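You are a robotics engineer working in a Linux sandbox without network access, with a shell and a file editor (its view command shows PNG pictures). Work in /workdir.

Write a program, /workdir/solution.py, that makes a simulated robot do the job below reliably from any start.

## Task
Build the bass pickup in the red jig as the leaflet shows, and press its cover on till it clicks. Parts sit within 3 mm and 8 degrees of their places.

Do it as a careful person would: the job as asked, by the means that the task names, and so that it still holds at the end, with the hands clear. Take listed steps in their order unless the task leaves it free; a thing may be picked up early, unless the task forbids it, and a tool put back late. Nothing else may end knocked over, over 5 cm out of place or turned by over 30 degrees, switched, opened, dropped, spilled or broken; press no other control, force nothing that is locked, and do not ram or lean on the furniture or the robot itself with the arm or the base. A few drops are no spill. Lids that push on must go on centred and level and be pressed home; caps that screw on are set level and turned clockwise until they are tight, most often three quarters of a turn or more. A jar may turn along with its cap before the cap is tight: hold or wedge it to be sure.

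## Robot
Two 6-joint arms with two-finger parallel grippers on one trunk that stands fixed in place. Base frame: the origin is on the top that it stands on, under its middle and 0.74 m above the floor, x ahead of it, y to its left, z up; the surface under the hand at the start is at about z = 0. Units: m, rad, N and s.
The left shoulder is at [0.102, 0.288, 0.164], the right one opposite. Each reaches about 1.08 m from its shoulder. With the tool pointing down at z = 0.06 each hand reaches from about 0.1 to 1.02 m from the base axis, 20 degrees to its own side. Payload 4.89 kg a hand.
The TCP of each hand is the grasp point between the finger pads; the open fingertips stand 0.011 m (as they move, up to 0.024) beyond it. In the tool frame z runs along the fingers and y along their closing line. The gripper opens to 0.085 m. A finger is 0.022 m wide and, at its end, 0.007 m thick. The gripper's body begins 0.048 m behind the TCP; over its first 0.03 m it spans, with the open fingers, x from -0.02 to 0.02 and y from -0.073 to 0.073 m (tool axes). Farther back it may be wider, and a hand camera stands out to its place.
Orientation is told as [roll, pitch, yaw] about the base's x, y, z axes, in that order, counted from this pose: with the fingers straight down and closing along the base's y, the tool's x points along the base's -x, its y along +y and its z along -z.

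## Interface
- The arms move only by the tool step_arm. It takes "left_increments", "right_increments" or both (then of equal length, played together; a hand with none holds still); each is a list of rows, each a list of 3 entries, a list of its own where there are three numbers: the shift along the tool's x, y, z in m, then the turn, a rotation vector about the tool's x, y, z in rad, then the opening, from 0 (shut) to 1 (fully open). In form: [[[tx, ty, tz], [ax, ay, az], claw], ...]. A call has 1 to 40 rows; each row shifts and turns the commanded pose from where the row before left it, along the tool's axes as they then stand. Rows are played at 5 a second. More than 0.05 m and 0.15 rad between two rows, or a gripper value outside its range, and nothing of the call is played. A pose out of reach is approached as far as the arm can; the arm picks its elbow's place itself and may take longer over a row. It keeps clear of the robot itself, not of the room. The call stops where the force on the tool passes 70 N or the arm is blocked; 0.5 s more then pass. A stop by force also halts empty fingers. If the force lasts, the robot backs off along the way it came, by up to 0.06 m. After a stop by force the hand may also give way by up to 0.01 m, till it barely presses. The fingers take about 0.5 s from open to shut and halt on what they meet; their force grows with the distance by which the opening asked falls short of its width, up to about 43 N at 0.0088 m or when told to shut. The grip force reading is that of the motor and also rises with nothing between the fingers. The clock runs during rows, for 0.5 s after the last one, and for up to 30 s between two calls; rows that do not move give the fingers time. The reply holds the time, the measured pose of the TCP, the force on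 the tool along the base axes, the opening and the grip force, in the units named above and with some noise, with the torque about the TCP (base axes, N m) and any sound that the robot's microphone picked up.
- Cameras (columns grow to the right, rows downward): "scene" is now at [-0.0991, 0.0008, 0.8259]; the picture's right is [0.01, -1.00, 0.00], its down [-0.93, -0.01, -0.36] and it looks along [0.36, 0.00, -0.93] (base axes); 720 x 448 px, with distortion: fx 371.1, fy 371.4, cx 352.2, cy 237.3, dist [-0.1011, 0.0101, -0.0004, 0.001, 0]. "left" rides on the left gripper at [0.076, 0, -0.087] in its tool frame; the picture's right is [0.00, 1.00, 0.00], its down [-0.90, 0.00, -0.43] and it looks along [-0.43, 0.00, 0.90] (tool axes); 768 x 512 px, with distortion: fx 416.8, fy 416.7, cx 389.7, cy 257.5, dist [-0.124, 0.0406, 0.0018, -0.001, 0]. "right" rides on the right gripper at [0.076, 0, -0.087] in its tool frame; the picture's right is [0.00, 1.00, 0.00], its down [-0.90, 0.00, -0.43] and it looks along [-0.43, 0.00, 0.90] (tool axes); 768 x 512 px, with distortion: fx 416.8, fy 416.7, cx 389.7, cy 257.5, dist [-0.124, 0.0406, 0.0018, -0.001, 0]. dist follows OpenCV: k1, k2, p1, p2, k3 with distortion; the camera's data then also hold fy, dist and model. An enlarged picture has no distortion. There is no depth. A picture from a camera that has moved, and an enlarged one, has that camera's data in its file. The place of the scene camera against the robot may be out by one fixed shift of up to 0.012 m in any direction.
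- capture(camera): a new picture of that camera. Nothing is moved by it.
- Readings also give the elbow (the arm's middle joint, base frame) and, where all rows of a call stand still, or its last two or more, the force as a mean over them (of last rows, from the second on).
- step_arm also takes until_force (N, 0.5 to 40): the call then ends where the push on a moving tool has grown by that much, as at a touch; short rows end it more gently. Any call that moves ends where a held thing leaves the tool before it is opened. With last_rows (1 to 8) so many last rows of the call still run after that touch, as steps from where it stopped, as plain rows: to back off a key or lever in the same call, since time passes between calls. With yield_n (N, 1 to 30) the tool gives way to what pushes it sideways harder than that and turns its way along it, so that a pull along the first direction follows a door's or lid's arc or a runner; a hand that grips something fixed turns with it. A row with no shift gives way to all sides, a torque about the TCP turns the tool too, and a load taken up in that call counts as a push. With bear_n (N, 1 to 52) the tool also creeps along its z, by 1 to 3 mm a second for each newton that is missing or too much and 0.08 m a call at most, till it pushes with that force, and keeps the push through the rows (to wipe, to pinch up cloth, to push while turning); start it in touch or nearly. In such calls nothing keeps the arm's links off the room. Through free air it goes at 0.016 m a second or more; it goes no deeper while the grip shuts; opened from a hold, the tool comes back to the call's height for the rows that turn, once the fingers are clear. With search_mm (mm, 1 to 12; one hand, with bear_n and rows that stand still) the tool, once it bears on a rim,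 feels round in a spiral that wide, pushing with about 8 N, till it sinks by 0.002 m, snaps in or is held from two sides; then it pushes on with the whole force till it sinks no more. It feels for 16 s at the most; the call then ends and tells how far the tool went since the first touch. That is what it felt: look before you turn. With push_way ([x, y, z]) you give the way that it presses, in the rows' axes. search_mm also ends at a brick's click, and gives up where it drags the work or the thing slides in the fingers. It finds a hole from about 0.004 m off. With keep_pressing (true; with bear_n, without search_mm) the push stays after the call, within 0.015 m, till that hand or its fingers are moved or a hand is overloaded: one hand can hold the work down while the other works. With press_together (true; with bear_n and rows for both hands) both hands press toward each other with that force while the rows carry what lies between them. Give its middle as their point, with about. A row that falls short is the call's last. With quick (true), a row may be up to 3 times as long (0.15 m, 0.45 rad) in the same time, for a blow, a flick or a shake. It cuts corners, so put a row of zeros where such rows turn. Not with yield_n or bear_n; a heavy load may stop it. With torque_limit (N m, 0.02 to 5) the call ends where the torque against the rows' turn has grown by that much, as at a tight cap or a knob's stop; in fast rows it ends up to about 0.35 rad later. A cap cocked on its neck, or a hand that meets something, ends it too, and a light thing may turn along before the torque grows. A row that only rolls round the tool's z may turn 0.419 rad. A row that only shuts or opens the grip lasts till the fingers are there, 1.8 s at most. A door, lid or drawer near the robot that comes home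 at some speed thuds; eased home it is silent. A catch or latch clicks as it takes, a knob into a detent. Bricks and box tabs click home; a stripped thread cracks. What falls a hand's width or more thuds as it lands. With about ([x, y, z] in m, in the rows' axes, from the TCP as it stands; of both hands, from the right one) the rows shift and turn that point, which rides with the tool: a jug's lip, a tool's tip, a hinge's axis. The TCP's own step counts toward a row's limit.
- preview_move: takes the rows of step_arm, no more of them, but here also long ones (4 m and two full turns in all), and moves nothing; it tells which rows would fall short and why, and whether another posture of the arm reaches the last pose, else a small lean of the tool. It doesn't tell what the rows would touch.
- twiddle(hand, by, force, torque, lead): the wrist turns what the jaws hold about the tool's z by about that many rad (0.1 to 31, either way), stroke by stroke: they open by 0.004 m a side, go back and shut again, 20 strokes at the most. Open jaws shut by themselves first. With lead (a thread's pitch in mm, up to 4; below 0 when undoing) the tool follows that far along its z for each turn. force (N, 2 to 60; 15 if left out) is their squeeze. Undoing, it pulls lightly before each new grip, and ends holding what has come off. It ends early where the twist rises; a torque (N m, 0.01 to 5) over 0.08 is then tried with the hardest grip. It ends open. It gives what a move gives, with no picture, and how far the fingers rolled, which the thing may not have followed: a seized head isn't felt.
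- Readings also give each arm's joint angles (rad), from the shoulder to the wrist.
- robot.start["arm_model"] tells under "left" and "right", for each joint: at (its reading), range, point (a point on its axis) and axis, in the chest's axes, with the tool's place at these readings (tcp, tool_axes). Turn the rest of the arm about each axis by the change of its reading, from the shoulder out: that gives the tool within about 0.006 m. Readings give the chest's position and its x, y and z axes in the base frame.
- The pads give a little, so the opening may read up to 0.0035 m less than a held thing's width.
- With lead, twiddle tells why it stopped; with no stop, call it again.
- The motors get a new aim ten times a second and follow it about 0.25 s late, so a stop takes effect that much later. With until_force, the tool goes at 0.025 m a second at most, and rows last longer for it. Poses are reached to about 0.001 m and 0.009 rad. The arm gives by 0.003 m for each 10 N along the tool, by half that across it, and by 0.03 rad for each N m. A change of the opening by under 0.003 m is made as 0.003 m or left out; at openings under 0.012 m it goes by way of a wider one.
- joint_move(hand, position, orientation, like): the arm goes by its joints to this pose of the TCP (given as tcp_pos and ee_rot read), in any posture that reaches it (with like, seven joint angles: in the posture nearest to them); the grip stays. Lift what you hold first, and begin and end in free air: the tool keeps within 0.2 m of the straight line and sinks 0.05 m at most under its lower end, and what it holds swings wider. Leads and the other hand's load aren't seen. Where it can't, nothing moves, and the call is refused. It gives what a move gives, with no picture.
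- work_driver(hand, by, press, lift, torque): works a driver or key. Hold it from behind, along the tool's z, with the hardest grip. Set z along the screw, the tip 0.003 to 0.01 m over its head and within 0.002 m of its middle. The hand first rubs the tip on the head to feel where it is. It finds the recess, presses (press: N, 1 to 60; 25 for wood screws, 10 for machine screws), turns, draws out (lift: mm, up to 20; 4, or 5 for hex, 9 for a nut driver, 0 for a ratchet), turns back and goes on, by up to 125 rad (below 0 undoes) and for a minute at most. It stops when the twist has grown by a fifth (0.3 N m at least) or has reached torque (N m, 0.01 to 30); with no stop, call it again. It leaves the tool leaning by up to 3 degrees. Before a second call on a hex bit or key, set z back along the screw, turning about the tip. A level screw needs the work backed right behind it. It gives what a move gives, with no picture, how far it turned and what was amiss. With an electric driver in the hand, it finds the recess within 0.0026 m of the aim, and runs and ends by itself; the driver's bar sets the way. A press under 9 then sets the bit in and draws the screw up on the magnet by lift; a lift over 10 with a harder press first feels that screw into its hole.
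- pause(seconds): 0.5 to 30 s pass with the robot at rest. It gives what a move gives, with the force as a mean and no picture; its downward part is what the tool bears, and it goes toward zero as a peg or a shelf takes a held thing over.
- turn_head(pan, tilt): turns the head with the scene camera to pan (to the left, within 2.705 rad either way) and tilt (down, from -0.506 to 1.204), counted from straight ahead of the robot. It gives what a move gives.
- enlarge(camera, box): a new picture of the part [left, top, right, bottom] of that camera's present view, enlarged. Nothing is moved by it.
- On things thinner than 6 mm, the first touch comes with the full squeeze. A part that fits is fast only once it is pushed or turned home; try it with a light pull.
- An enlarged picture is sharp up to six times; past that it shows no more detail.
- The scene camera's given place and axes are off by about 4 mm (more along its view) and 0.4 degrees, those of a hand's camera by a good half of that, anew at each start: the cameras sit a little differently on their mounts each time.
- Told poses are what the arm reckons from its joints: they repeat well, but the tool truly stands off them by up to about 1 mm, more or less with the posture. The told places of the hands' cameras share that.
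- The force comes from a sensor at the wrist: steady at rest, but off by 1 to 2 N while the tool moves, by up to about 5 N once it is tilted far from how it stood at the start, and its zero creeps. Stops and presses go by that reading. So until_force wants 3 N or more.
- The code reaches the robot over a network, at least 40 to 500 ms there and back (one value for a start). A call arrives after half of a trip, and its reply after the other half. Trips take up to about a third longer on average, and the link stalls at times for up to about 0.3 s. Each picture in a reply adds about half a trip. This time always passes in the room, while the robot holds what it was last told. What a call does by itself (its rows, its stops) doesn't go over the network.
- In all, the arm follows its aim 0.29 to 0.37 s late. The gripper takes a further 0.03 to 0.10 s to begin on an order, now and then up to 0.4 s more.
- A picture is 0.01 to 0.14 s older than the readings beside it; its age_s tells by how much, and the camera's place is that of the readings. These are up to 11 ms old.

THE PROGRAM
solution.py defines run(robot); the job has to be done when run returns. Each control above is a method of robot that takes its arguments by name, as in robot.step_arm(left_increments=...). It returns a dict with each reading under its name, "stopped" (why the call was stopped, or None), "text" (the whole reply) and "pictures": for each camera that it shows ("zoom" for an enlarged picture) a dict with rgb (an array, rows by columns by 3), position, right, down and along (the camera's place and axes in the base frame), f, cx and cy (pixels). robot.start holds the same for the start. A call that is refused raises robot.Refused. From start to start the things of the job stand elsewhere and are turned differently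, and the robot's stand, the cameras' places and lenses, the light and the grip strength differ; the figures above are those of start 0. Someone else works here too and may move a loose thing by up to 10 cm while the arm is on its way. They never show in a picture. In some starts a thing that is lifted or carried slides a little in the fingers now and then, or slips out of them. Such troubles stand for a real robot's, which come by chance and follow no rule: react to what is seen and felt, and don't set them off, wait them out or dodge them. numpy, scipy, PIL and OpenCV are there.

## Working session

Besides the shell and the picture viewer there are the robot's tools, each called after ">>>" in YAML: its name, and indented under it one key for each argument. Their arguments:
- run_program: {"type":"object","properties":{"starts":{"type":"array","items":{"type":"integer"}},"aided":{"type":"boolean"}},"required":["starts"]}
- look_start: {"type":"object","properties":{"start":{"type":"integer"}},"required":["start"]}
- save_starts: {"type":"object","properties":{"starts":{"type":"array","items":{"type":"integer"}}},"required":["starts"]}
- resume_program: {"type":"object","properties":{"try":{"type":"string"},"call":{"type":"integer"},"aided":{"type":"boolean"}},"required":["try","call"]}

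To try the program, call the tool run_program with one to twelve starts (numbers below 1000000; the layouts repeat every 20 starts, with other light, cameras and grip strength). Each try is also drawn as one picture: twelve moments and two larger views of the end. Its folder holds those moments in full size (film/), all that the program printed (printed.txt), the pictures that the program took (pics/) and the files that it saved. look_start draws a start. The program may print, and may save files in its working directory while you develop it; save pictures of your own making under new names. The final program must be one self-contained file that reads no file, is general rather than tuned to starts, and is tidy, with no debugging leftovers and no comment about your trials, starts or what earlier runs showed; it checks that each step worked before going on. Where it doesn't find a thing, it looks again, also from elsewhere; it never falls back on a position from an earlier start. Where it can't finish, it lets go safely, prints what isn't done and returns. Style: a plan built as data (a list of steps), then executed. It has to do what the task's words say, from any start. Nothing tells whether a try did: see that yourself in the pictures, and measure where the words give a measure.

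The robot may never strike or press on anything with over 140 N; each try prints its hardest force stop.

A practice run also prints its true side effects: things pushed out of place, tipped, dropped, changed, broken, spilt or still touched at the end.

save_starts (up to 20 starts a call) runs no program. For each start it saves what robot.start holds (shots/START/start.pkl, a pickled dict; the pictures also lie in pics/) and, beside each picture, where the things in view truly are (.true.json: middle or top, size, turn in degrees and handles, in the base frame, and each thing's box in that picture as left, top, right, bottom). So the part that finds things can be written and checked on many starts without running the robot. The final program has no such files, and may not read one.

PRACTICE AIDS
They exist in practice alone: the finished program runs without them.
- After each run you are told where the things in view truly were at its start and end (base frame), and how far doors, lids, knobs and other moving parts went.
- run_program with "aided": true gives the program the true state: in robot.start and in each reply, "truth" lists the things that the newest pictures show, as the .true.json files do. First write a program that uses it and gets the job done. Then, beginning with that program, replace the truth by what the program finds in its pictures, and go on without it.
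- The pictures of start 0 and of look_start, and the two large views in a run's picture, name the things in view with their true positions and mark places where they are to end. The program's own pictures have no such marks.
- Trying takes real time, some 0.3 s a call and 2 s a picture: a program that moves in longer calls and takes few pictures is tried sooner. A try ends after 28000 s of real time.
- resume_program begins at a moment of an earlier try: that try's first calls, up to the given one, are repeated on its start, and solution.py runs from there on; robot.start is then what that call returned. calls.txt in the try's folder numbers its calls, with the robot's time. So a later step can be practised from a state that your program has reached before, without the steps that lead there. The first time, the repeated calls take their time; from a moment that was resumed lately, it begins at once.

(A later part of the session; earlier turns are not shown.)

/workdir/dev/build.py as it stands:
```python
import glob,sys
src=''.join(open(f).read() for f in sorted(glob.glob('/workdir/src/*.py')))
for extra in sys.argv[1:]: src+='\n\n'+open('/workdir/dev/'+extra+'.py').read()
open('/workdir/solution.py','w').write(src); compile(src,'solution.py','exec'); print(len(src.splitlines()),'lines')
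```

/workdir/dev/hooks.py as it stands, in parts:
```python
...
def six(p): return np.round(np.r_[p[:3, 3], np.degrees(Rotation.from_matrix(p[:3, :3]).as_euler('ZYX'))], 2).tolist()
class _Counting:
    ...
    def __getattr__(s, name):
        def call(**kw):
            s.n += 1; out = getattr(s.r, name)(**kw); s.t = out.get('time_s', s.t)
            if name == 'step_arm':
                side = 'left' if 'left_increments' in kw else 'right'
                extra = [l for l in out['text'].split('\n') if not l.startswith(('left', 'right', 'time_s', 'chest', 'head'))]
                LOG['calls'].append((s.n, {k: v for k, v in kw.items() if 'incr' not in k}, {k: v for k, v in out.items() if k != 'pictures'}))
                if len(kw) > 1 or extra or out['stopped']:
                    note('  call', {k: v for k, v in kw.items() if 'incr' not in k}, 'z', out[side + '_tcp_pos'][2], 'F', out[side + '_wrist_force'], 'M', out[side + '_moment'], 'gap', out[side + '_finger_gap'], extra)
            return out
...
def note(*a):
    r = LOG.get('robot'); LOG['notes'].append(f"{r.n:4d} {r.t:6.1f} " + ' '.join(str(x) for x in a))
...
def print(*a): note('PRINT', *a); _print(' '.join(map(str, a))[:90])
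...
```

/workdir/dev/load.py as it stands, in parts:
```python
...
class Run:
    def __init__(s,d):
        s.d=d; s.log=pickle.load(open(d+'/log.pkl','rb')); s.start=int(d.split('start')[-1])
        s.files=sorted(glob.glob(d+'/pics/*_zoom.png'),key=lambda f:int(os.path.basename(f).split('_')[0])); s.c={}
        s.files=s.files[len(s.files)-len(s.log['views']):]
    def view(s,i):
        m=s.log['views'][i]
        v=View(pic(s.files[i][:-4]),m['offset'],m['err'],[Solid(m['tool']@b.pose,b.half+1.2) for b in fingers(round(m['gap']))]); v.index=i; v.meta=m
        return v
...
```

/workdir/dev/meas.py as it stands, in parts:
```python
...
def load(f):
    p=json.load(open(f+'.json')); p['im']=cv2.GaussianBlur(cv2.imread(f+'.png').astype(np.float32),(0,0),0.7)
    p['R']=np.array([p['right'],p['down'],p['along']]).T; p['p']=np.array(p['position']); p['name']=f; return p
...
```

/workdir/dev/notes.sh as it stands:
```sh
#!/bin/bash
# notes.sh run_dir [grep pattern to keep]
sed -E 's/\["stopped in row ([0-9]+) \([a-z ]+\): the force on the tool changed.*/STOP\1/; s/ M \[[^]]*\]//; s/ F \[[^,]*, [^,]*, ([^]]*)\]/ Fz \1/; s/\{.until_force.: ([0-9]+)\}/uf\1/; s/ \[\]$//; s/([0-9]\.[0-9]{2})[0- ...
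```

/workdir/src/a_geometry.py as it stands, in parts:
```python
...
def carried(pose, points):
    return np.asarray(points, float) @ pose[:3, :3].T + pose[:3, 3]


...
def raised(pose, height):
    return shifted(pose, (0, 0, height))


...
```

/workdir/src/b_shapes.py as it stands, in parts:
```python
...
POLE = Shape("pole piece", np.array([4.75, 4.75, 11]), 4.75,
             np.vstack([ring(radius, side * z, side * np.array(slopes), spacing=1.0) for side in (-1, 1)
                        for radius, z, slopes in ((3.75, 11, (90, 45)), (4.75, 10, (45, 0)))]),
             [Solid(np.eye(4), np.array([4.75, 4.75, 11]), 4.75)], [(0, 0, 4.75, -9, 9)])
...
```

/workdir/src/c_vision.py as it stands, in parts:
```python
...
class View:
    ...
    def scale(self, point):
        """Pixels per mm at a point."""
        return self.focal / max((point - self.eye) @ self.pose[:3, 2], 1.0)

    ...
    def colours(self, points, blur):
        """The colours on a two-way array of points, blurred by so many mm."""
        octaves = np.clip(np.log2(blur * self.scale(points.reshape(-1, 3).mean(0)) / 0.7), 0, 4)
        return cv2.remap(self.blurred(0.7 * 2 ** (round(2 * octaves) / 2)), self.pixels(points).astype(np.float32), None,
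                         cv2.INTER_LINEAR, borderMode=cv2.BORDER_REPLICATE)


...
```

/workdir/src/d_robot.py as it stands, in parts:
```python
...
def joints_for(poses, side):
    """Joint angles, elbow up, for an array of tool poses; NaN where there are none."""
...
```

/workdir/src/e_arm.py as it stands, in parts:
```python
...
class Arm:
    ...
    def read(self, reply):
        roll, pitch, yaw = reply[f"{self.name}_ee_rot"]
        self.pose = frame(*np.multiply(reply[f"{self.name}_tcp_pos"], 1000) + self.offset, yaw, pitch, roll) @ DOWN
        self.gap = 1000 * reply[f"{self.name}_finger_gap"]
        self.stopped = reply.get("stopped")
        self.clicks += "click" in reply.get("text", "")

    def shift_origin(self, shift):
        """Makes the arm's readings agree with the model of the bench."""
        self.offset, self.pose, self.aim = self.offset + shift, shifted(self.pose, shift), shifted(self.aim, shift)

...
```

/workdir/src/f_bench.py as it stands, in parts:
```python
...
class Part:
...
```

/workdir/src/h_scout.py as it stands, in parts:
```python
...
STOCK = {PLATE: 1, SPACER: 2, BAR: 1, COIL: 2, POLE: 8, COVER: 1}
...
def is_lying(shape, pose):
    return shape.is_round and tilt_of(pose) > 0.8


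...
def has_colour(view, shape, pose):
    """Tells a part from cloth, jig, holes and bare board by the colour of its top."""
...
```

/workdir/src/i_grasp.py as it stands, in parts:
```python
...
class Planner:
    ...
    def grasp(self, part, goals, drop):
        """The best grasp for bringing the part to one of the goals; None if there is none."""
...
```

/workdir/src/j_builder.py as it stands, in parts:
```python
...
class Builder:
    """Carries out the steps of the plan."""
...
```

View /workdir/dev/m.png

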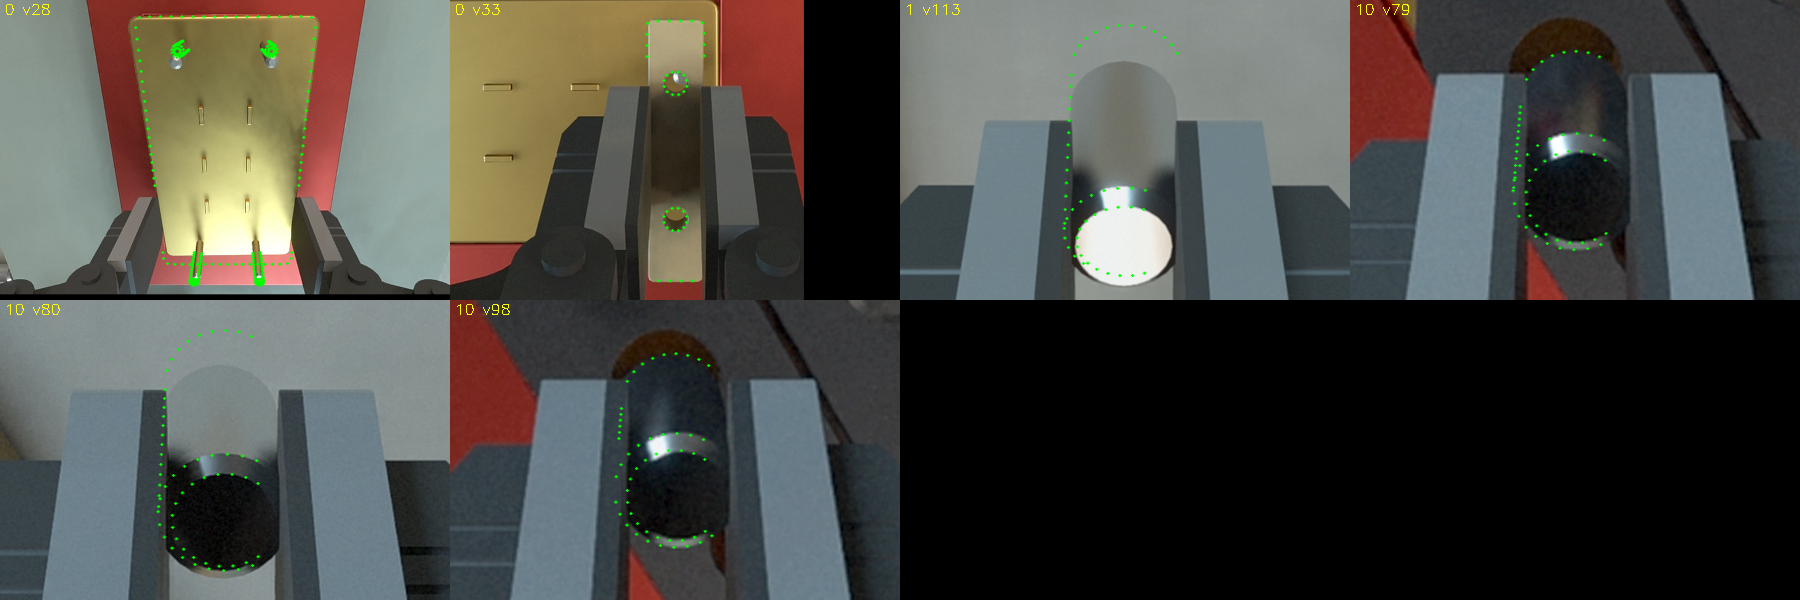

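```bash
cd /workdir; for s in 0 1 3 9 10; do echo "== $s"; grep -hE "approach False|SETBACK|PRINT" runs/016_start$s/notes.txt | grep -v "insert SETBACK\|fetch SETBACK\|confirm SETBACK" | cut -c1-170 | head -14; done; echo; grep -hE "approach" runs/016_start7/notes.txt | head -6 | cut -c1-200; ls runs/016_start7 | head; sed -n '150,165p' runs/016_start7/calls.txt | cut -c1-200; ls -la --time-style=full-iso runs/016_start*/notes.txt; tail -qn1 runs/016_start*/notes.txt | cut -c1-40
```

```text
== 0
 109  209.3 approach False v25 baseplate [285.79, 232.94, 17.06, 92.97, -0.99, -0.05] 0.77 left w54 open66 tilt1 hold[0.0, 0.0, 19.2]
 254  428.9 approach False v52 coil [403.03, -110.76, 11.5, 89.51, 0.32, 24.5] 0.64 right w23 open31 tilt27 hold[6.06, 0.0, 27.99]
 302  511.3 approach False v61 pole piece [178.01, 293.95, 13.75, 179.65, 89.99, 179.91] 0.92 left w22 open30 tilt23 hold[-22.39, 0.85, 0.0]
 310  528.7 take SETBACK the fingers did not close on the pole piece
 310  528.7 PRINT pole piece 1 into the front coil: the fingers did not close on the pole piece
 589 1004.9 PRINT no click
== 1
 113  229.1 take SETBACK the fingers did not close on the baseplate
 113  229.1 PRINT baseplate into the jig: the fingers did not close on the baseplate
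 129  255.6 take SETBACK the fingers did not close on the baseplate
 129  255.6 PRINT baseplate into the jig: the fingers did not close on the baseplate
 148  285.3 PRINT baseplate into the jig: the left arm stopped on its way: stopped in row 7 (left hand): the held thing left the tool; the commanded pose is now the measu
 184  358.2 PRINT baseplate into the jig: the right arm stopped on its way: stopped in row 20 (right hand): the held thing left the tool; the commanded pose is now the me
 194  371.7 approach False v39 baseplate [338.44, 20.83, 23.95, 89.79, 0.02, -0.02] 0.73 right w54 open66 tilt0 hold[0.0, 0.0, 19.2]
 306  558.7 PRINT front coil onto its pins: the right arm stopped on its way: stopped in row 8 (right hand): the held thing left the tool; the commanded pose is now the m
 475  843.6 approach False v94 pole piece [302.49, -71.78, 29.0, -0.0, -0.0, 0.0] 0.62 right w9.5 open21.5 tilt0 hold[0.0, 0.0, 27.15]
 482  860.0 approach False v96 pole piece [326.92, -6.25, 40.07, -0.0, -0.0, 0.0] 0.47 right w9.5 open21.5 tilt0 hold[0.0, 0.0, 27.15]
 489  882.2 approach False v98 pole piece [316.9, 11.33, 45.88, -178.15, 90.0, 177.98] 0.45 right w9.5 open14.5 tilt34 hold[-22.29, 0.0, -12.56]
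 496  906.6 approach False v100 pole piece [340.8, 4.81, 45.86, -89.72, 90.0, 179.26] 0.60 right w9.5 open21.5 tilt34 hold[-22.29, 0.0, -12.56]
 503  931.6 approach False v102 pole piece [340.13, 29.57, 45.86, 177.96, 90.0, 1.93] 0.52 right w9.5 open21.5 tilt34 hold[-22.29, -0.0, 12.56]
 510  956.9 approach False v104 pole piece [340.51, 68.3, 45.87, -176.52, 90.0, 179.42] 0.49 right w9.5 open21.5 tilt34 hold[-22.29, -0.0, 12.56]
== 3
 118  224.1 PRINT baseplate into the jig: the baseplate has slid too far in the fingers
 142  271.0 take SETBACK the fingers did not close on the baseplate
 142  271.0 PRINT baseplate into the jig: the fingers did not close on the baseplate
 158  299.6 take SETBACK the fingers did not close on the baseplate
 158  299.6 PRINT baseplate into the jig: the fingers did not close on the baseplate
 454  774.4 approach False v93 pole piece [142.72, -263.51, 4.75, 0.39, 90.0, -0.02] 0.62 right w9.5 open21.5 tilt46 hold[-20.87, 0.0, 15.66]
 461  788.2 approach False v95 pole piece [135.04, -238.37, 4.74, -166.28, 90.0, 179.14] 0.48 right w9.5 open21.5 tilt46 hold[-20.87, 0.0, 15.66]
 631 1100.4 PRINT no click
== 9
 247  403.4 approach False v51 coil [353.69, -171.95, 14.98, 91.47, -0.0, 0.0] 0.84 right w23 open35 tilt0 hold[0.0, 0.0, 24.28]
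 508  814.9 PRINT no click
== 10
 438  828.6 PRINT pole piece 1 into the rear coil: the pole piece does not enter
 461  872.4 take SETBACK the pole piece slipped out
 461  872.4 PRINT pole piece 1 into the rear coil: the pole piece slipped out
 606 1146.9 PRINT no click

 109  219.4 approach True v25 baseplate [224.57, 266.62, 18.2, 90.12, 0.01, 0.02] 0.77 left w54 open66 tilt11 hold[6.86, 0.0, 20.99]
 133  257.4 approach True v30 spacer [141.94, 270.74, 19.96, 0.07, 0.0, 0.0] 0.80 left w10 open22 tilt46 hold[9.66, 0.0, 22.92]
 158  293.4 approach False v34 spacer [141.67, 315.12, 20.02, 0.05, 0.0, 0.0] 0.82 left w46 open58 tilt34 hold[-0.0, -2.92, 21.94]
 162  297.1 approach False v34 spacer [141.67, 315.12, 20.02, 0.05, 0.0, 0.0] 0.82 left w46 open58 tilt34 hold[-0.0, -2.92, 21.94]
 166  300.9 approach False v34 spacer [141.67, 315.12, 20.02, 0.05, 0.0, 0.0] 0.82 left w46 open58 tilt34 hold[-0.0, -2.92, 21.94]
 285  521.1 approach False v70 spacer [141.86, 315.5, 19.95, -0.03, 0.0, -0.0] 0.91 left w46 open58 tilt34 hold[-0.0, -2.92, 21.94]
calls.txt
film
film.png
log.pkl
notes.txt
pics
printed.txt
solution.py
150 286.0 s step_arm
151 287.8 s step_arm
152 289.4 s step_arm
153 289.5 s enlarge
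154 289.8 s enlarge
155 293.4 s step_arm
156 293.6 s preview_move
157 293.8 s preview_move
158 294.0 s preview_move
159 297.1 s step_arm
160 297.3 s preview_move
161 297.5 s preview_move
162 297.7 s preview_move
163 300.9 s step_arm
164 301.1 s preview_move
165 301.3 s preview_move
-rw-r--r-- 1 agent agent  29842 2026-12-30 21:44:32.050358970 +0000 runs/016_start0/notes.txt
-rw-r--r-- 1 agent agent  38401 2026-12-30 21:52:24.930118120 +0000 runs/016_start1/notes.txt
-rw-r--r-- 1 agent agent  32308 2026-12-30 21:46:29.501657028 +0000 runs/016_start10/notes.txt
-rw-r--r-- 1 agent agent  30108 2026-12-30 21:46:17.936352286 +0000 runs/016_start3/notes.txt
-rw-r--r-- 1 agent agent 116693 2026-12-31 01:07:05.271327095 +0000 runs/016_start7/notes.txt
-rw-r--r-- 1 agent agent  25699 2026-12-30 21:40:36.378556425 +0000 runs/016_start9/notes.txt
 589 1004.9 PRINT no click
 762 1445.1 PRINT no click
 606 1146.9 PRINT no click
 631 1100.4 PRINT no click

 508  814.9 PRINT no click
```

```bash
cd /workdir; cat > dev/mkresume.py <<'E'
# mkresume.py run_dir "step title prefix" [n_steps] -> dev/resume.py ; prints the call number to resume from
import pickle,sys,base64
log=pickle.load(open(sys.argv[1]+'/log.pkl','rb'))
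title=[t for t in log['states'] if t.startswith(sys.argv[2])][0]; st=log['states'][title]
n=int(sys.argv[3]) if len(sys.argv)>3 else 99
open('/workdir/dev/resume.py','w').write(f'''
import base64
_ST = pickle.loads(base64.b64decode({base64.b64encode(st)!r}))
_prep = Builder.prepare
_PLAN = make_plan(); _first = [s.title for s in _PLAN].index({title!r})
def make_plan(): return _PLAN[_first:_first + {n}]
_init = Builder.__init__
def _i(self, robot):
    robot.start = dict(robot.pause(seconds=0.5), pictures={{k: dict(a[4], rgb=np.zeros((512, 768, 3))) for k, a in zip(('left', 'right'), _ST['arms'])}})
    _init(self, robot)
Builder.__init__ = _i
def _prepare(s):
    b = s.bench; sh = {{x.name: x for x in STOCK}}
    b.jig, b.board, b.leaflet = _ST['jig'], _ST['board'], _ST['leaflet']
    b.parts = [Part(sh[p[0]], p[1], p[2], p[3], p[4]) for p in _ST['parts']]
    s.fitted = {{next(x for x in _PLAN if x.title == t): b.parts[i] for t, i in _ST['fitted']}}
    for a, (off, err, aim, width, _) in zip(s.pilot.arms, _ST['arms']):
        a.shift_origin(off); a.lens_error = err; a.aim = aim; a.width = width
        if a.name == _ST['working']: s.pilot.working = a
Builder.prepare = _prepare
''')
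print(title,'call',pickle.loads(st)['n'])
E
python3 - <<'E'
import re
s=open('/workdir/dev/hooks.py').read()
s=s.replace("""            if name == 'step_arm':
""","""            if name == 'preview_move' and 'fall short' in out['text']: note('  PREVIEW', out['text'].replace('\\n', ' / ')[:330], 'rows', len(next(iter(kw.values()))))
            if name == 'step_arm':
""")
open('/workdir/dev/hooks.py','w').write(s)
E
python3 dev/mkresume.py runs/016_start7 "right spacer" 1
cat > dev/x_one.py <<'E'
_ap = Builder.approach
def _a(s, part, grasp):
    _ap(s, part, grasp); T = part.pose @ grasp.hold; note('goal', six(T), joints_for(T, grasp.arm.side).round(2), joints_for(raised(T, 32), grasp.arm.side).round(2)); raise RuntimeError('end')
Builder.approach = _a
E
python3 dev/build.py hooks resume x_one
```

```text
right spacer onto its pins call 154
1683 lines
```

>>> resume_program:
  try: "016_start7"
  call: 154

```text
start 7: the program ran to its end; ended at 295 s after 5 calls; force stops 0; side effects: none; picture: runs/017_start7/film.png
truly, at the start (base frame, m): brass baseplate middle [0.225, 0.265, 0.027], turned -90.0 degrees; alnico bar middle [0.14, 0.2, 0.02], turned -90.0 degrees; wound coil middle [0.353, -0.118, 0.014], turned 1.0 degrees; wound coil middle [0.258, -0.129, 0.015], turned 89.0 degrees; pole piece middle [0.183, -0.196, 0.011], turned 157.0 degrees; pole piece middle [0.116, -0.181, 0.005], turned 180.0 degrees; pole piece middle [0.152, -0.182, 0.005], turned -180.0 degrees; pole piece middle [0.128, -0.198, 0.011], turned 74.0 degrees; pickup cover middle [0.312, 0.249, 0.02], turned -114.0 degrees; orange t-shirt middle [0.379, 0.532, 0.037], its own corners (two of the hem, then the upper outer ends) [[0.388, 0.616, 0.002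], [0.405, 0.524, 0.002], [0.278, 0.515, 0.001], [0.453, 0.59, 0.001]], the middle of its top edge [0.316, 0.437, 0.002], 17% lying open; pickup leaflet middle [0.479, 0.176, 0.133], turned -92.0 degrees; yellow duster middle [0.332, -0.358, 0.022], its own corners [[0.454, -0.339, 0.021], [0.392, -0.365, 0.0], [0.224, -0.343, 0.002], [0.199, -0.364, 0.025]], 20% lying open
truly, at the end (base frame, m): brass baseplate middle [0.23, 0.09, 0.03], turned -90.0 degrees; maple spacer middle [0.142, 0.315, 0.02], turned -90.0 degrees; maple spacer middle [0.231, 0.13, 0.026], turned -90.0 degrees; alnico bar middle [0.14, 0.2, 0.02], turned -90.0 degrees; wound coil middle [0.353, -0.118, 0.014], turned 1.0 degrees; wound coil middle [0.258, -0.129, 0.015], turned 89.0 degrees; pole piece middle [0.183, -0.196, 0.011], turned 157.0 degrees; pole piece middle [0.116, -0.181, 0.005], turned 180.0 degrees; pole piece middle [0.152, -0.182, 0.005], turned -180.0 degrees; pole piece middle [0.128, -0.198, 0.011], turned 74.0 degrees; pickup jig middle [0.23, 0.09, 0.016], turned -90.0 degrees; pickup job board middle [0.23, 0.09, 0.009], turned -90.0 degrees; pickup leaflet middle [0.479, 0.176, 0.133], turned -92.0 degrees; yellow duster middle [0.332, -0.358, 0.022], its own corners [[0.454, -0.339, 0.021], [0.392, -0.365, 0.0], [0.224, -0.343, 0.002], [0.199, -0.364, 0.025]], 20% lying open; orange t-shirt middle [0.379, 0.532, 0.037], its own corners (two of the hem, then the upper outer ends) [[0.388, 0.616, 0.002], [0.405, 0.524, 0.002], [0.278, 0.515, 0.001], [0.453, 0.59, 0.001]], the middle of its top edge [0.316, 0.437, 0.002], 17% lying open
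round(2), joints_for(raised(T, 32), grasp.arm.side).round(2)); raise RuntimeError('end')
                                                                                                                                                                       ^^^^^^^^^^^^^^^^^^^^^^^^^
RuntimeError: end
```

```bash
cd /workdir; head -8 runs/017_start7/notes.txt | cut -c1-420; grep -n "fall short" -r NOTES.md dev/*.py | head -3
```

```text
   1  291.1 ==== STEP right spacer onto its pins
   3  294.2   PREVIEW left hand would fall short: row 19, 21 (row 19: the arm would meet the robot's body; short by 0.012 m and 0.0 rad; no clear posture reaches the last pose from here; it does with the tool turned by [-0.192, 0.157, 0.105] rad about the base axes) rows 21
   4  294.2   PREVIEW left hand would fall short: row 19 (row 19: the arm would meet the robot's body; short by 0.006 m and 0.0 rad; no clear posture reaches the last pose from here; it does with the tool turned by [-0.192, 0.157, 0.105] rad about the base axes) rows 21
   5  294.2   PREVIEW left hand would fall short: row 19, 21 (row 19: the arm would meet the robot's body; short by 0.012 m and 0.0 rad; no clear posture reaches the last pose from here; it does with the tool turned by [-0.192, 0.157, 0.105] rad about the base axes) rows 21
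   5  294.2 approach False v-1 spacer [141.67, 315.12, 20.02, 0.05, 0.0, 0.0] 0.82 left w46 open58 tilt34 hold[-0.0, -2.92, 21.94]
   5  294.2 goal [141.68, 312.21, 41.96, -89.95, 34.38, 180.0] [[ 0.7  -0.34  2.72  1.96  2.02  2.37]] [[ 0.7  -0.46  2.66  1.79  2.02  2.37]]
   5  294.2 Traceback (most recent call last):
  File "solution.py", line 1653, in run
dev/hooks.py:10:            if name == 'preview_move' and 'fall short' in out['text']: note('  PREVIEW', out['text'].replace('\n', ' / ')[:330], 'rows', len(next(iter(kw.values()))))
dev/t_self.py:10:    rows.append(g+['fall short' not in t])
```

```bash
cd /workdir; export OMP_NUM_THREADS=1 OPENBLAS_NUM_THREADS=1; W=190 dev/notes.sh runs/016_start0 | awk '$1>=296 && $1<=325' | grep -v " fit "; echo; W=190 dev/notes.sh runs/016_start10 | awk '$1>=438 && $1<=475' | grep -v " fit "; echo;  W=190 dev/notes.sh runs/016_start1 | awk '$1>=296 && $1<=322' | grep -v " fit "; python3 - <<'E'
import pickle
for d,rng in (('016_start0',(306,311)),('016_start10',(456,462)),('016_start1',(109,114)),('016_start1',(299,307))):
    L=pickle.load(open(f'/workdir/runs/{d}/log.pkl','rb'))
    for n,kw,o in L['calls']:
        if rng[0]<=n<=rng[1]:
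            s='left' if d=='016_start0' or rng[0]==109 else 'right'
            print(d,n,kw,o[s+'_tcp_pos'],o[s+'_finger_gap'],o[s+'_grasp_force'],o[s+'_wrist_force'],(o['stopped'] or '')[:50])
E
S=500 N=3 python3 dev/show.py runs/016_start0 v61 v62 v63 v64; cp dev/m.png dev/m1.png; S=500 N=3 python3 dev/show.py runs/016_start1 v94 v95 v96 v97 v98 v100
```

```text
 302  511.3 search [178. 294.  14.] (125,) v61
 302  511.3 approach False v61 pole piece [178.01,293.95,13.75,179.65,89.99,179.91] 0.92 left w22 open30 tilt23 hold[-22.39,0.85,0.0]
 306  522.7 approach True v62 pole piece [268.26,-67.48,19.97,0.0,-0.0,-0.0] 0.93 left w9.5 open21.5 tilt23 hold[-4.7,-8.14,30.04]
 308  526.0   call uf4 z 0.0531 Fz -0.3 gap 0.022
 310  528.7 take SETBACK the fingers did not close on the pole piece
 310  528.7 fetch SETBACK the fingers did not close on the pole piece
 310  528.7 PRINT pole piece 1 into the front coil: the fingers did not close on the pole piece
 318  539.4 search [268. -68.  16.] (110,) v64
 324  558.0 approach True v65 pole piece [163.21,-258.01,11.06,-0.0,-0.0,-0.01] 0.85 right w9.5 open21.5 tilt11 hold[0.0,4.8,26.67]

 438  828.6 insert SETBACK the pole piece does not enter
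 438  828.6 PRINT pole piece 1 into the rear coil: the pole piece does not enter
 444  839.6   call uf3 z 0.0382 Fz 0.6 gap 0.0097 STOP8
 446  843.4 set_down [189.5,-138.44,11.0,0.04,0.0,0.0]
 452  851.8 search [343.  15.  16.] (110,) v82
 456  862.9 approach True v83 pole piece [190.16,-138.21,11.02,0.0,0.0,-0.0] 0.87 right w9.5 open21.5 tilt0 hold[0.0,0.0,27.15]
 458  867.2   call uf4 z 0.0416 Fz 0.6 gap 0.0212
 461  872.4   call {} z 0.0698 Fz 0.1 gap 0.0044 ['stopped in row 5 (right hand): the held thing left the tool; the commanded pose is now the measured one']
 461  872.4 take SETBACK the pole piece slipped out
 461  872.4 fetch SETBACK the pole piece slipped out
 461  872.4 PRINT pole piece 1 into the rear coil: the pole piece slipped out
 467  882.1 search [ 190. -138.   16.] (110,) v85
 471  892.0 approach True v86 pole piece [114.24,-83.93,11.01,-0.0,-0.0,-0.01] 0.77 right w9.5 open21.5 tilt0 hold[0.0,0.0,27.15]
 473  896.1   call uf4 z 0.0412 Fz 0.9 gap 0.0212

 299  547.4 approach True v60 coil [413.53,-135.42,15.09,90.05,0.01,0.0] 0.83 right w23 open35 tilt0 hold[0.0,0.0,24.28]
 301  551.5   call uf4 z 0.042 Fz 0.4 gap 0.0348
 304  556.2 take gap 22.8
 306  558.7   call {} z 0.0886 Fz -0.1 gap 0.0168 ['stopped in row 8 (right hand): the held thing left the tool; the commanded pose is now the measured one']
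 306  558.7 fetch SETBACK the right arm stopped on its way: stopped in row 8 (right hand): the held thing left the tool; the commanded pose is now the measured one
 306  558.7 PRINT front coil onto its pins: the right arm stopped on its way: stopped in row 8 (right hand): the held thing left the tool; the commanded pose is now the measured one
 312  565.0 search [361. -19.  16.] (110,) v62
 316  571.5 approach True v63 coil [385.94,-67.48,15.1,90.97,0.01,-0.0] 0.78 right w23 open35 tilt0 hold[0.0,0.0,24.28]
 318  575.5   call uf4 z 0.0412 Fz 0.2 gap 0.0348
 321  580.5 take gap 22.8
016_start0 307 {} [0.2625, -0.0752, 0.0697] 0.022 0.1 [0.1, 0.5, -0.2] 
016_start0 308 {'until_force': 4} [0.2631, -0.075, 0.0531] 0.022 0.1 [0.9, 1.1, -0.3] 
016_start0 309 {} [0.263, -0.0751, 0.05] 0.022 0.2 [0.5, 0.4, -0.2] 
016_start0 310 {} [0.2628, -0.0758, 0.0528] 0.0 33.0 [-1.1, -0.1, 7.0] 
016_start0 311 {} [0.2634, -0.0756, 0.0527] 0.0044 0.0 [0.1, -0.3, 5.4] 
016_start10 457 {} [0.1898, -0.1379, 0.0583] 0.0212 0.1 [-0.2, -0.2, 0.8] 
016_start10 458 {'until_force': 4} [0.19, -0.138, 0.0416] 0.0212 0.0 [0.0, -0.3, 0.6] 
016_start10 459 {} [0.1901, -0.1379, 0.0385] 0.0212 0.1 [0.0, 0.0, 0.7] 
016_start10 460 {} [0.1901, -0.1379, 0.0386] 0.0097 36.7 [-0.3, 0.5, 0.7] 
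016_start10 461 {} [0.1901, -0.1383, 0.0698] 0.0044 0.0 [-0.3, -0.3, 0.1] stopped in row 5 (right hand): the held thing left
016_start1 110 {} [0.3245, 0.215, 0.0566] 0.066 0.1 [-0.2, -0.2, 0.0] 
016_start1 111 {'until_force': 4} [0.3247, 0.2157, 0.041] 0.066 0.0 [-0.2, -0.4, 0.1] 
016_start1 112 {} [0.3249, 0.2159, 0.0381] 0.066 0.0 [-0.7, -0.3, 0.5] 
016_start1 113 {} [0.3251, 0.2159, 0.0413] 0.0464 2.2 [-0.2, -0.2, 10.5] 
016_start1 114 {} [0.3252, 0.2159, 0.0415] 0.0512 0.0 [-0.4, -0.4, -0.2] 
016_start1 300 {} [0.4144, -0.135, 0.0592] 0.0348 0.1 [-0.5, -0.4, 0.2] 
016_start1 301 {'until_force': 4} [0.414, -0.1351, 0.042] 0.0348 0.0 [-0.3, 0.1, 0.4] 
016_start1 302 {} [0.4143, -0.1352, 0.0388] 0.0348 0.1 [0.1, -0.9, 0.5] 
016_start1 303 {} [0.4143, -0.1353, 0.039] 0.0228 38.3 [0.3, -0.7, 0.0] 
016_start1 304 {} [0.4134, -0.1353, 0.0711] 0.0228 38.7 [0.5, 0.0, -0.7] 
016_start1 306 {} [0.3608, -0.0193, 0.0886] 0.0168 0.0 [0.1, -0.7, -0.1] stopped in row 8 (right hand): the held thing left
```

View /workdir/dev/m1.png

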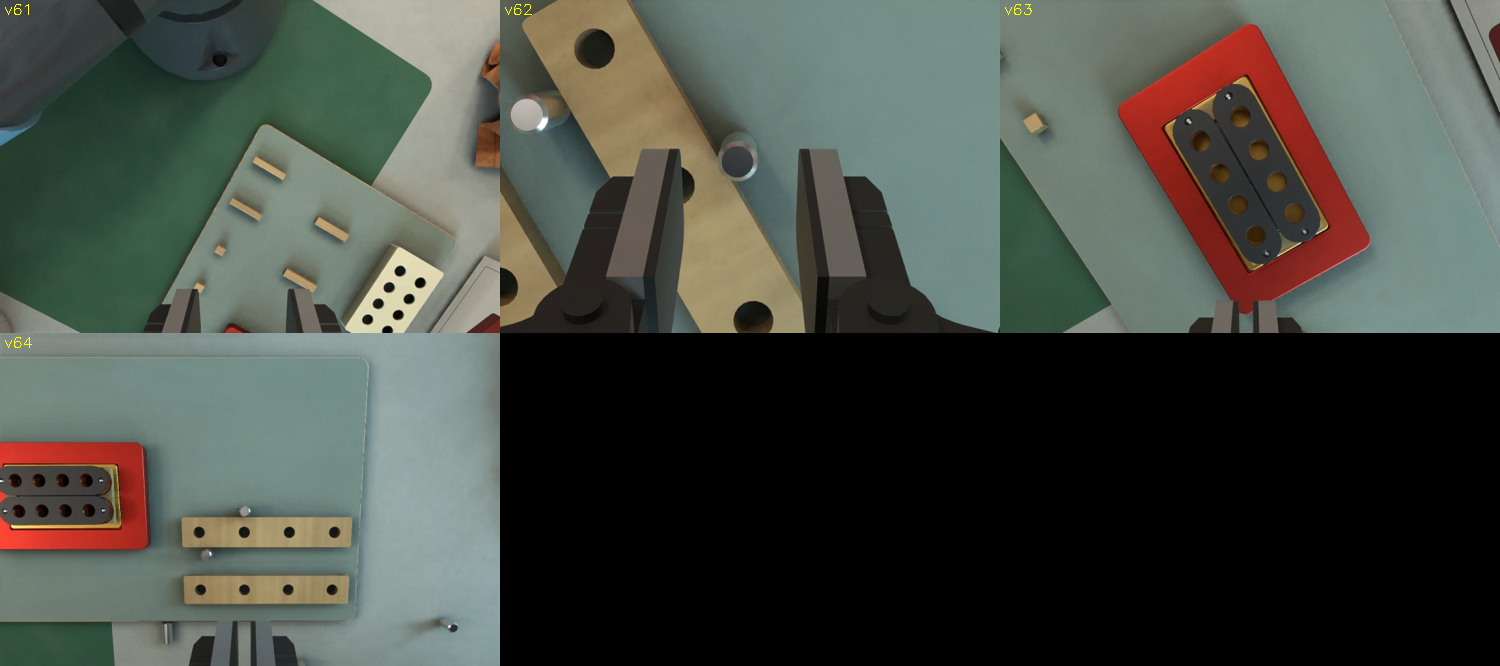

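View /workdir/dev/m.png

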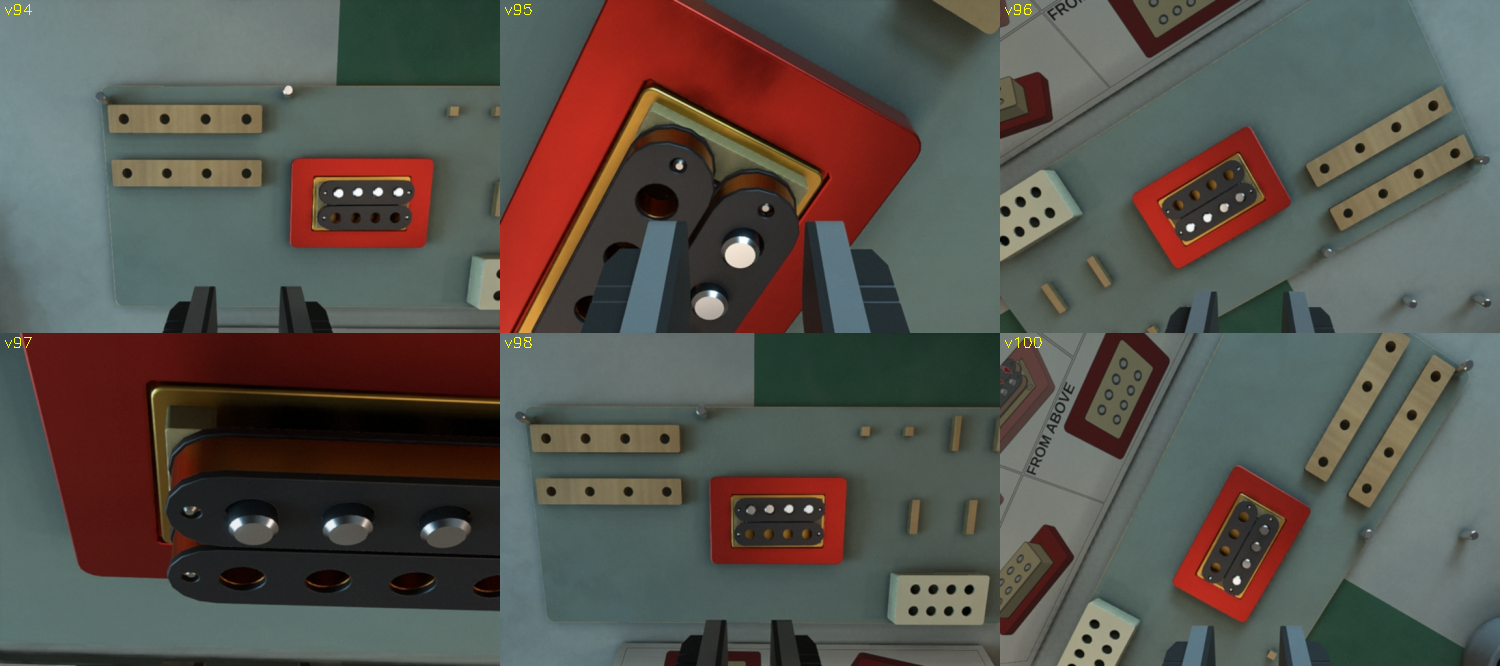

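```bash
cd /workdir; export OMP_NUM_THREADS=1 OPENBLAS_NUM_THREADS=1; grep -h "^ *[0-9]* *[0-9.]* prepare" runs/016_start0/notes.txt | cut -c1-900; cat > dev/t_lying.py <<'E'
exec(open('/workdir/dev/load.py').read())
from multiprocessing import Pool
def feat(v,pose):
    along,across=np.meshgrid(np.linspace(-0.7,0.7,9),np.linspace(-0.7,0.7,9))
    c=v.colours(carried(pose,np.stack((-np.sqrt(1-across**2),across,along),-1)*POLE.half),0.3)
    g=c.mean(2); a=g.mean(1).std(); res=(g-g.mean(1,keepdims=True)).std()
    red,green,blue=2*np.log(np.median(c,(0,1)))
    return a,res,red-blue
def job(d):
    r=Run(d); out=[]; cache={}
    truth=[c for sh,c,t in r.truth() if sh is POLE]
    for i,f in enumerate(r.log['fits']):
        if f['shape']=='pole piece' and is_lying(POLE,f['pose']) and f['score']>0.42 and f['tag'] not in('refit_load',):
            k=f['views'][0]
            if k not in cache: cache={k:r.view(k)}
            v=cache[k]
            if not has_colour(v,POLE,f['pose']): continue
            near=min(np.linalg.norm((c-f['pose'][:3,3])) for c in truth)
            out.append((r.start,i,k,f['pose'][:3,3].round(),round(f['score'],2),round(near),*np.round(feat(v,f['pose']),2),round(v.scale(f['pose'][:3,3]),1)))
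    return out
if __name__=='__main__':
    with Pool(2) as p: res=sum(p.map(job,sys.argv[1:],1),[])
    seen=set()
    for o in sorted(res,key=lambda o:(o[5]>7,o[7]/o[6])):
        key=(o[0],o[2],tuple((o[3]/12).round()))
        if key not in seen: seen.add(key); print(*o,'ratio %.2f'%(o[7]/o[6]))
E
python3 dev/t_lying.py runs/016_start{0,1,3,9,10} | cut -c1-110 | head -90
```

```text
 103  196.9 prepare cove [363, 263, 20] t0 0.92 | spac [192, 268, 20] t0 0.90 | alni [190, 199, 20] t0 0.89 | coil [311, -87, 15] t0 0.85 | spac [192, 313, 20] t0 0.79 | base [285, 231, 18] t0 0.75 | coil [403, -111, 10] t29 0.74 | pole [163, -259, 11] t0 0.70 | pole [232, -34, 20] t0 0.69 | pole [121, -121, 11] t0 0.69 | pole [84, -51, 11] t0 0.68 | pole [38, -82, 11] t0 0.65 | pole [269, -68, 20] t0 0.65 | pole [46, -110, 11] t0 0.63 | pole [154, 10, 5] t90 0.55
3 672 96 [ 137. -244.    5.] 0.59 3 1.8 0.11 -0.15 3.9 ratio 0.06
3 664 95 [ 137. -246.    5.] 0.52 5 1.96 0.16 -0.16 1.6 ratio 0.08
3 697 102 [ 136. -241.    5.] 0.8 1 2.39 0.21 -0.15 5.5 ratio 0.09
3 636 94 [ 136. -240.    5.] 0.7 2 2.11 0.22 -0.14 5.6 ratio 0.10
0 192 19 [154.  10.   5.] 0.55 1 2.56 0.27 -0.05 1.9 ratio 0.11
3 608 93 [ 134. -238.    5.] 0.67 4 1.76 0.2 -0.04 1.6 ratio 0.11
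3 218 19 [ 143. -264.    5.] 0.62 1 1.9 0.22 0.02 2.0 ratio 0.12
0 184 18 [153.   9.   5.] 0.67 1 1.5 0.27 0.01 1.8 ratio 0.18
3 221 19 [ 135. -238.    5.] 0.52 3 2.23 0.48 -0.05 2.0 ratio 0.22
0 638 95 [153.   9.   5.] 0.7 1 0.49 0.22 -0.0 5.9 ratio 0.45
0 224 19 [155.   6.   5.] 0.51 5 1.67 1.18 -0.05 1.9 ratio 0.71
0 612 85 [ 36. -80.   5.] 0.43 6 0.55 1.15 -0.08 6.0 ratio 2.09
3 567 82 [128. -84.   5.] 0.43 7 0.47 1.95 -0.18 6.1 ratio 4.15
0 661 97 [199.  49.  14.] 0.84 61 0.89 0.06 0.06 7.8 ratio 0.07
3 184 18 [157. -75.   5.] 0.42 30 0.45 0.08 -0.16 1.9 ratio 0.18
3 663 95 [ 133. -230.    5.] 0.44 12 0.44 0.08 0.01 1.6 ratio 0.18
3 857 115 [  76. -281.    5.] 0.59 54 1.28 0.29 -0.02 2.0 ratio 0.23
3 858 115 [  77. -284.    5.] 0.59 55 2.01 0.48 -0.09 2.1 ratio 0.24
3 859 116 [  76. -283.    5.] 0.8 55 1.3 0.45 -0.13 5.7 ratio 0.35
9 282 23 [ 251. -217.   14.] 0.44 20 0.35 0.14 -0.18 2.0 ratio 0.40
0 189 18 [160.  -5.   5.] 0.43 16 0.81 0.4 -0.07 1.8 ratio 0.49
0 389 36 [172. 329.  14.] 0.46 320 0.69 0.63 0.08 4.0 ratio 0.91
1 758 102 [341.  68.  46.] 0.49 159 0.72 0.75 0.27 1.6 ratio 1.04
1 843 115 [341.  67.  46.] 0.46 158 0.86 0.9 0.21 2.0 ratio 1.05
1 863 118 [341.  68.  46.] 0.45 159 0.79 0.85 0.21 1.9 ratio 1.08
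1 721 100 [340.  30.  46.] 0.52 136 0.69 0.76 0.26 1.6 ratio 1.10
1 844 115 [341.  50.  46.] 0.47 147 0.67 0.74 0.26 2.0 ratio 1.10
1 864 118 [341.  50.  46.] 0.45 147 0.6 0.72 0.22 1.9 ratio 1.20
0 489 53 [410. -81.   5.] 0.59 143 0.42 0.72 -0.04 2.9 ratio 1.71
0 391 36 [178. 294.  14.] 0.92 285 0.81 1.47 0.05 4.0 ratio 1.81
1 687 98 [341.   5.  46.] 0.6 126 0.33 0.63 0.15 1.6 ratio 1.91
0 442 51 [411. -83.   5.] 0.47 145 0.99 2.0 -0.26 2.9 ratio 2.02
1 858 116 [318.  78.  46.] 0.52 150 0.75 1.52 -0.25 9.3 ratio 2.03
0 475 52 [ 409. -146.    5.] 0.44 162 0.54 1.16 -0.07 1.6 ratio 2.15
10 321 32 [263. 253.  14.] 0.42 266 0.99 2.26 0.06 4.5 ratio 2.28
3 863 116 [  85. -287.    5.] 0.53 52 0.42 1.18 -0.14 5.8 ratio 2.81
10 320 32 [256. 207.  14.] 0.46 220 0.56 1.58 -0.17 4.5 ratio 2.82
9 415 57 [120. -91.   5.] 0.55 8 0.46 1.33 0.09 6.6 ratio 2.89
0 369 31 [191. 242.  14.] 0.52 236 0.35 1.04 0.01 4.2 ratio 2.97
10 421 62 [194.   9.   5.] 0.44 20 0.45 1.42 -0.12 5.8 ratio 3.16
9 391 51 [ 408. -149.   14.] 0.54 111 0.35 1.16 -0.05 1.6 ratio 3.31
1 921 121 [317.  52.  46.] 0.43 130 0.34 1.13 -0.05 1.8 ratio 3.32
0 273 20 [ 312. -121.   14.] 0.48 71 0.43 1.51 -0.07 2.0 ratio 3.51
3 287 21 [ 307. -212.   14.] 0.42 139 0.36 1.31 -0.07 2.1 ratio 3.64
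9 440 67 [224. -72.  14.] 0.43 11 0.7 2.69 -0.04 5.8 ratio 3.84
1 757 102 [317.  62.  46.] 0.44 138 0.83 3.19 0.06 1.6 ratio 3.84
3 253 20 [ 311. -270.   14.] 0.46 101 0.43 1.97 -0.13 2.0 ratio 4.58
1 651 96 [317.  11.  46.] 0.45 107 0.43 2.21 0.05 1.6 ratio 5.14
0 582 75 [ 80. -45.   5.] 0.42 8 0.37 2.14 -0.16 6.1 ratio 5.78
3 801 112 [299. -92.  46.] 0.47 107 0.38 2.28 -0.13 2.4 ratio 6.00
1 759 102 [317.  50.  46.] 0.46 129 0.52 3.16 0.09 1.6 ratio 6.08
1 790 104 [431. 191.  14.] 0.49 307 0.6 3.74 0.19 1.6 ratio 6.23
1 791 104 [395. 191.  14.] 0.58 285 0.54 3.65 0.14 1.6 ratio 6.76
1 322 27 [428. 239.  14.] 0.46 343 0.5 3.86 0.27 1.8 ratio 7.72
1 389 33 [427. 204.  14.] 0.47 314 0.52 4.15 0.33 1.7 ratio 7.98
0 118 15 [349. 238.  14.] 0.44 295 0.48 4.24 0.14 2.1 ratio 8.83
1 390 33 [402. 204.  14.] 0.45 299 0.43 4.01 0.25 1.7 ratio 9.33
9 526 97 [399. 200.  14.] 0.52 293 0.41 3.93 0.19 2.8 ratio 9.59
3 771 111 [373.  90.  14.] 0.42 267 0.45 4.4 0.05 2.0 ratio 9.78
1 363 30 [403. 240.  14.] 0.48 329 0.4 3.96 0.26 1.8 ratio 9.90
10 577 106 [397. 229.  14.] 0.47 309 0.39 4.13 -0.18 2.9 ratio 10.59
3 888 123 [374. 127.  14.] 0.44 296 0.41 4.41 0.14 2.8 ratio 10.76
1 323 27 [427. 200.  14.] 0.45 312 0.36 3.93 0.32 1.8 ratio 10.92
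3 733 110 [347.  84.  14.] 0.55 246 0.4 4.43 0.17 1.9 ratio 11.07
9 112 15 [396. 190.  14.] 0.44 282 0.41 4.55 0.06 2.1 ratio 11.10
3 123 15 [348. 129.  14.] 0.42 283 0.38 4.22 0.03 2.0 ratio 11.11
3 121 15 [378.  85.  14.] 0.52 267 0.4 4.53 0.12 2.0 ratio 11.33
3 735 110 [347. 105.  14.] 0.47 263 0.36 4.17 0.1 1.9 ratio 11.58
3 119 15 [348. 109.  14.] 0.43 267 0.38 4.49 0.02 2.0 ratio 11.82
0 117 15 [349. 258.  14.] 0.44 314 0.34 4.02 0.07 2.1 ratio 11.82
3 122 15 [373.  90.  14.] 0.45 267 0.38 4.66 0.03 2.0 ratio 12.26
10 576 106 [425. 229.  14.] 0.48 327 0.33 4.11 0.01 2.9 ratio 12.45
3 70 14 [347.  84.  14.] 0.54 247 0.35 4.54 0.11 1.8 ratio 12.97
```

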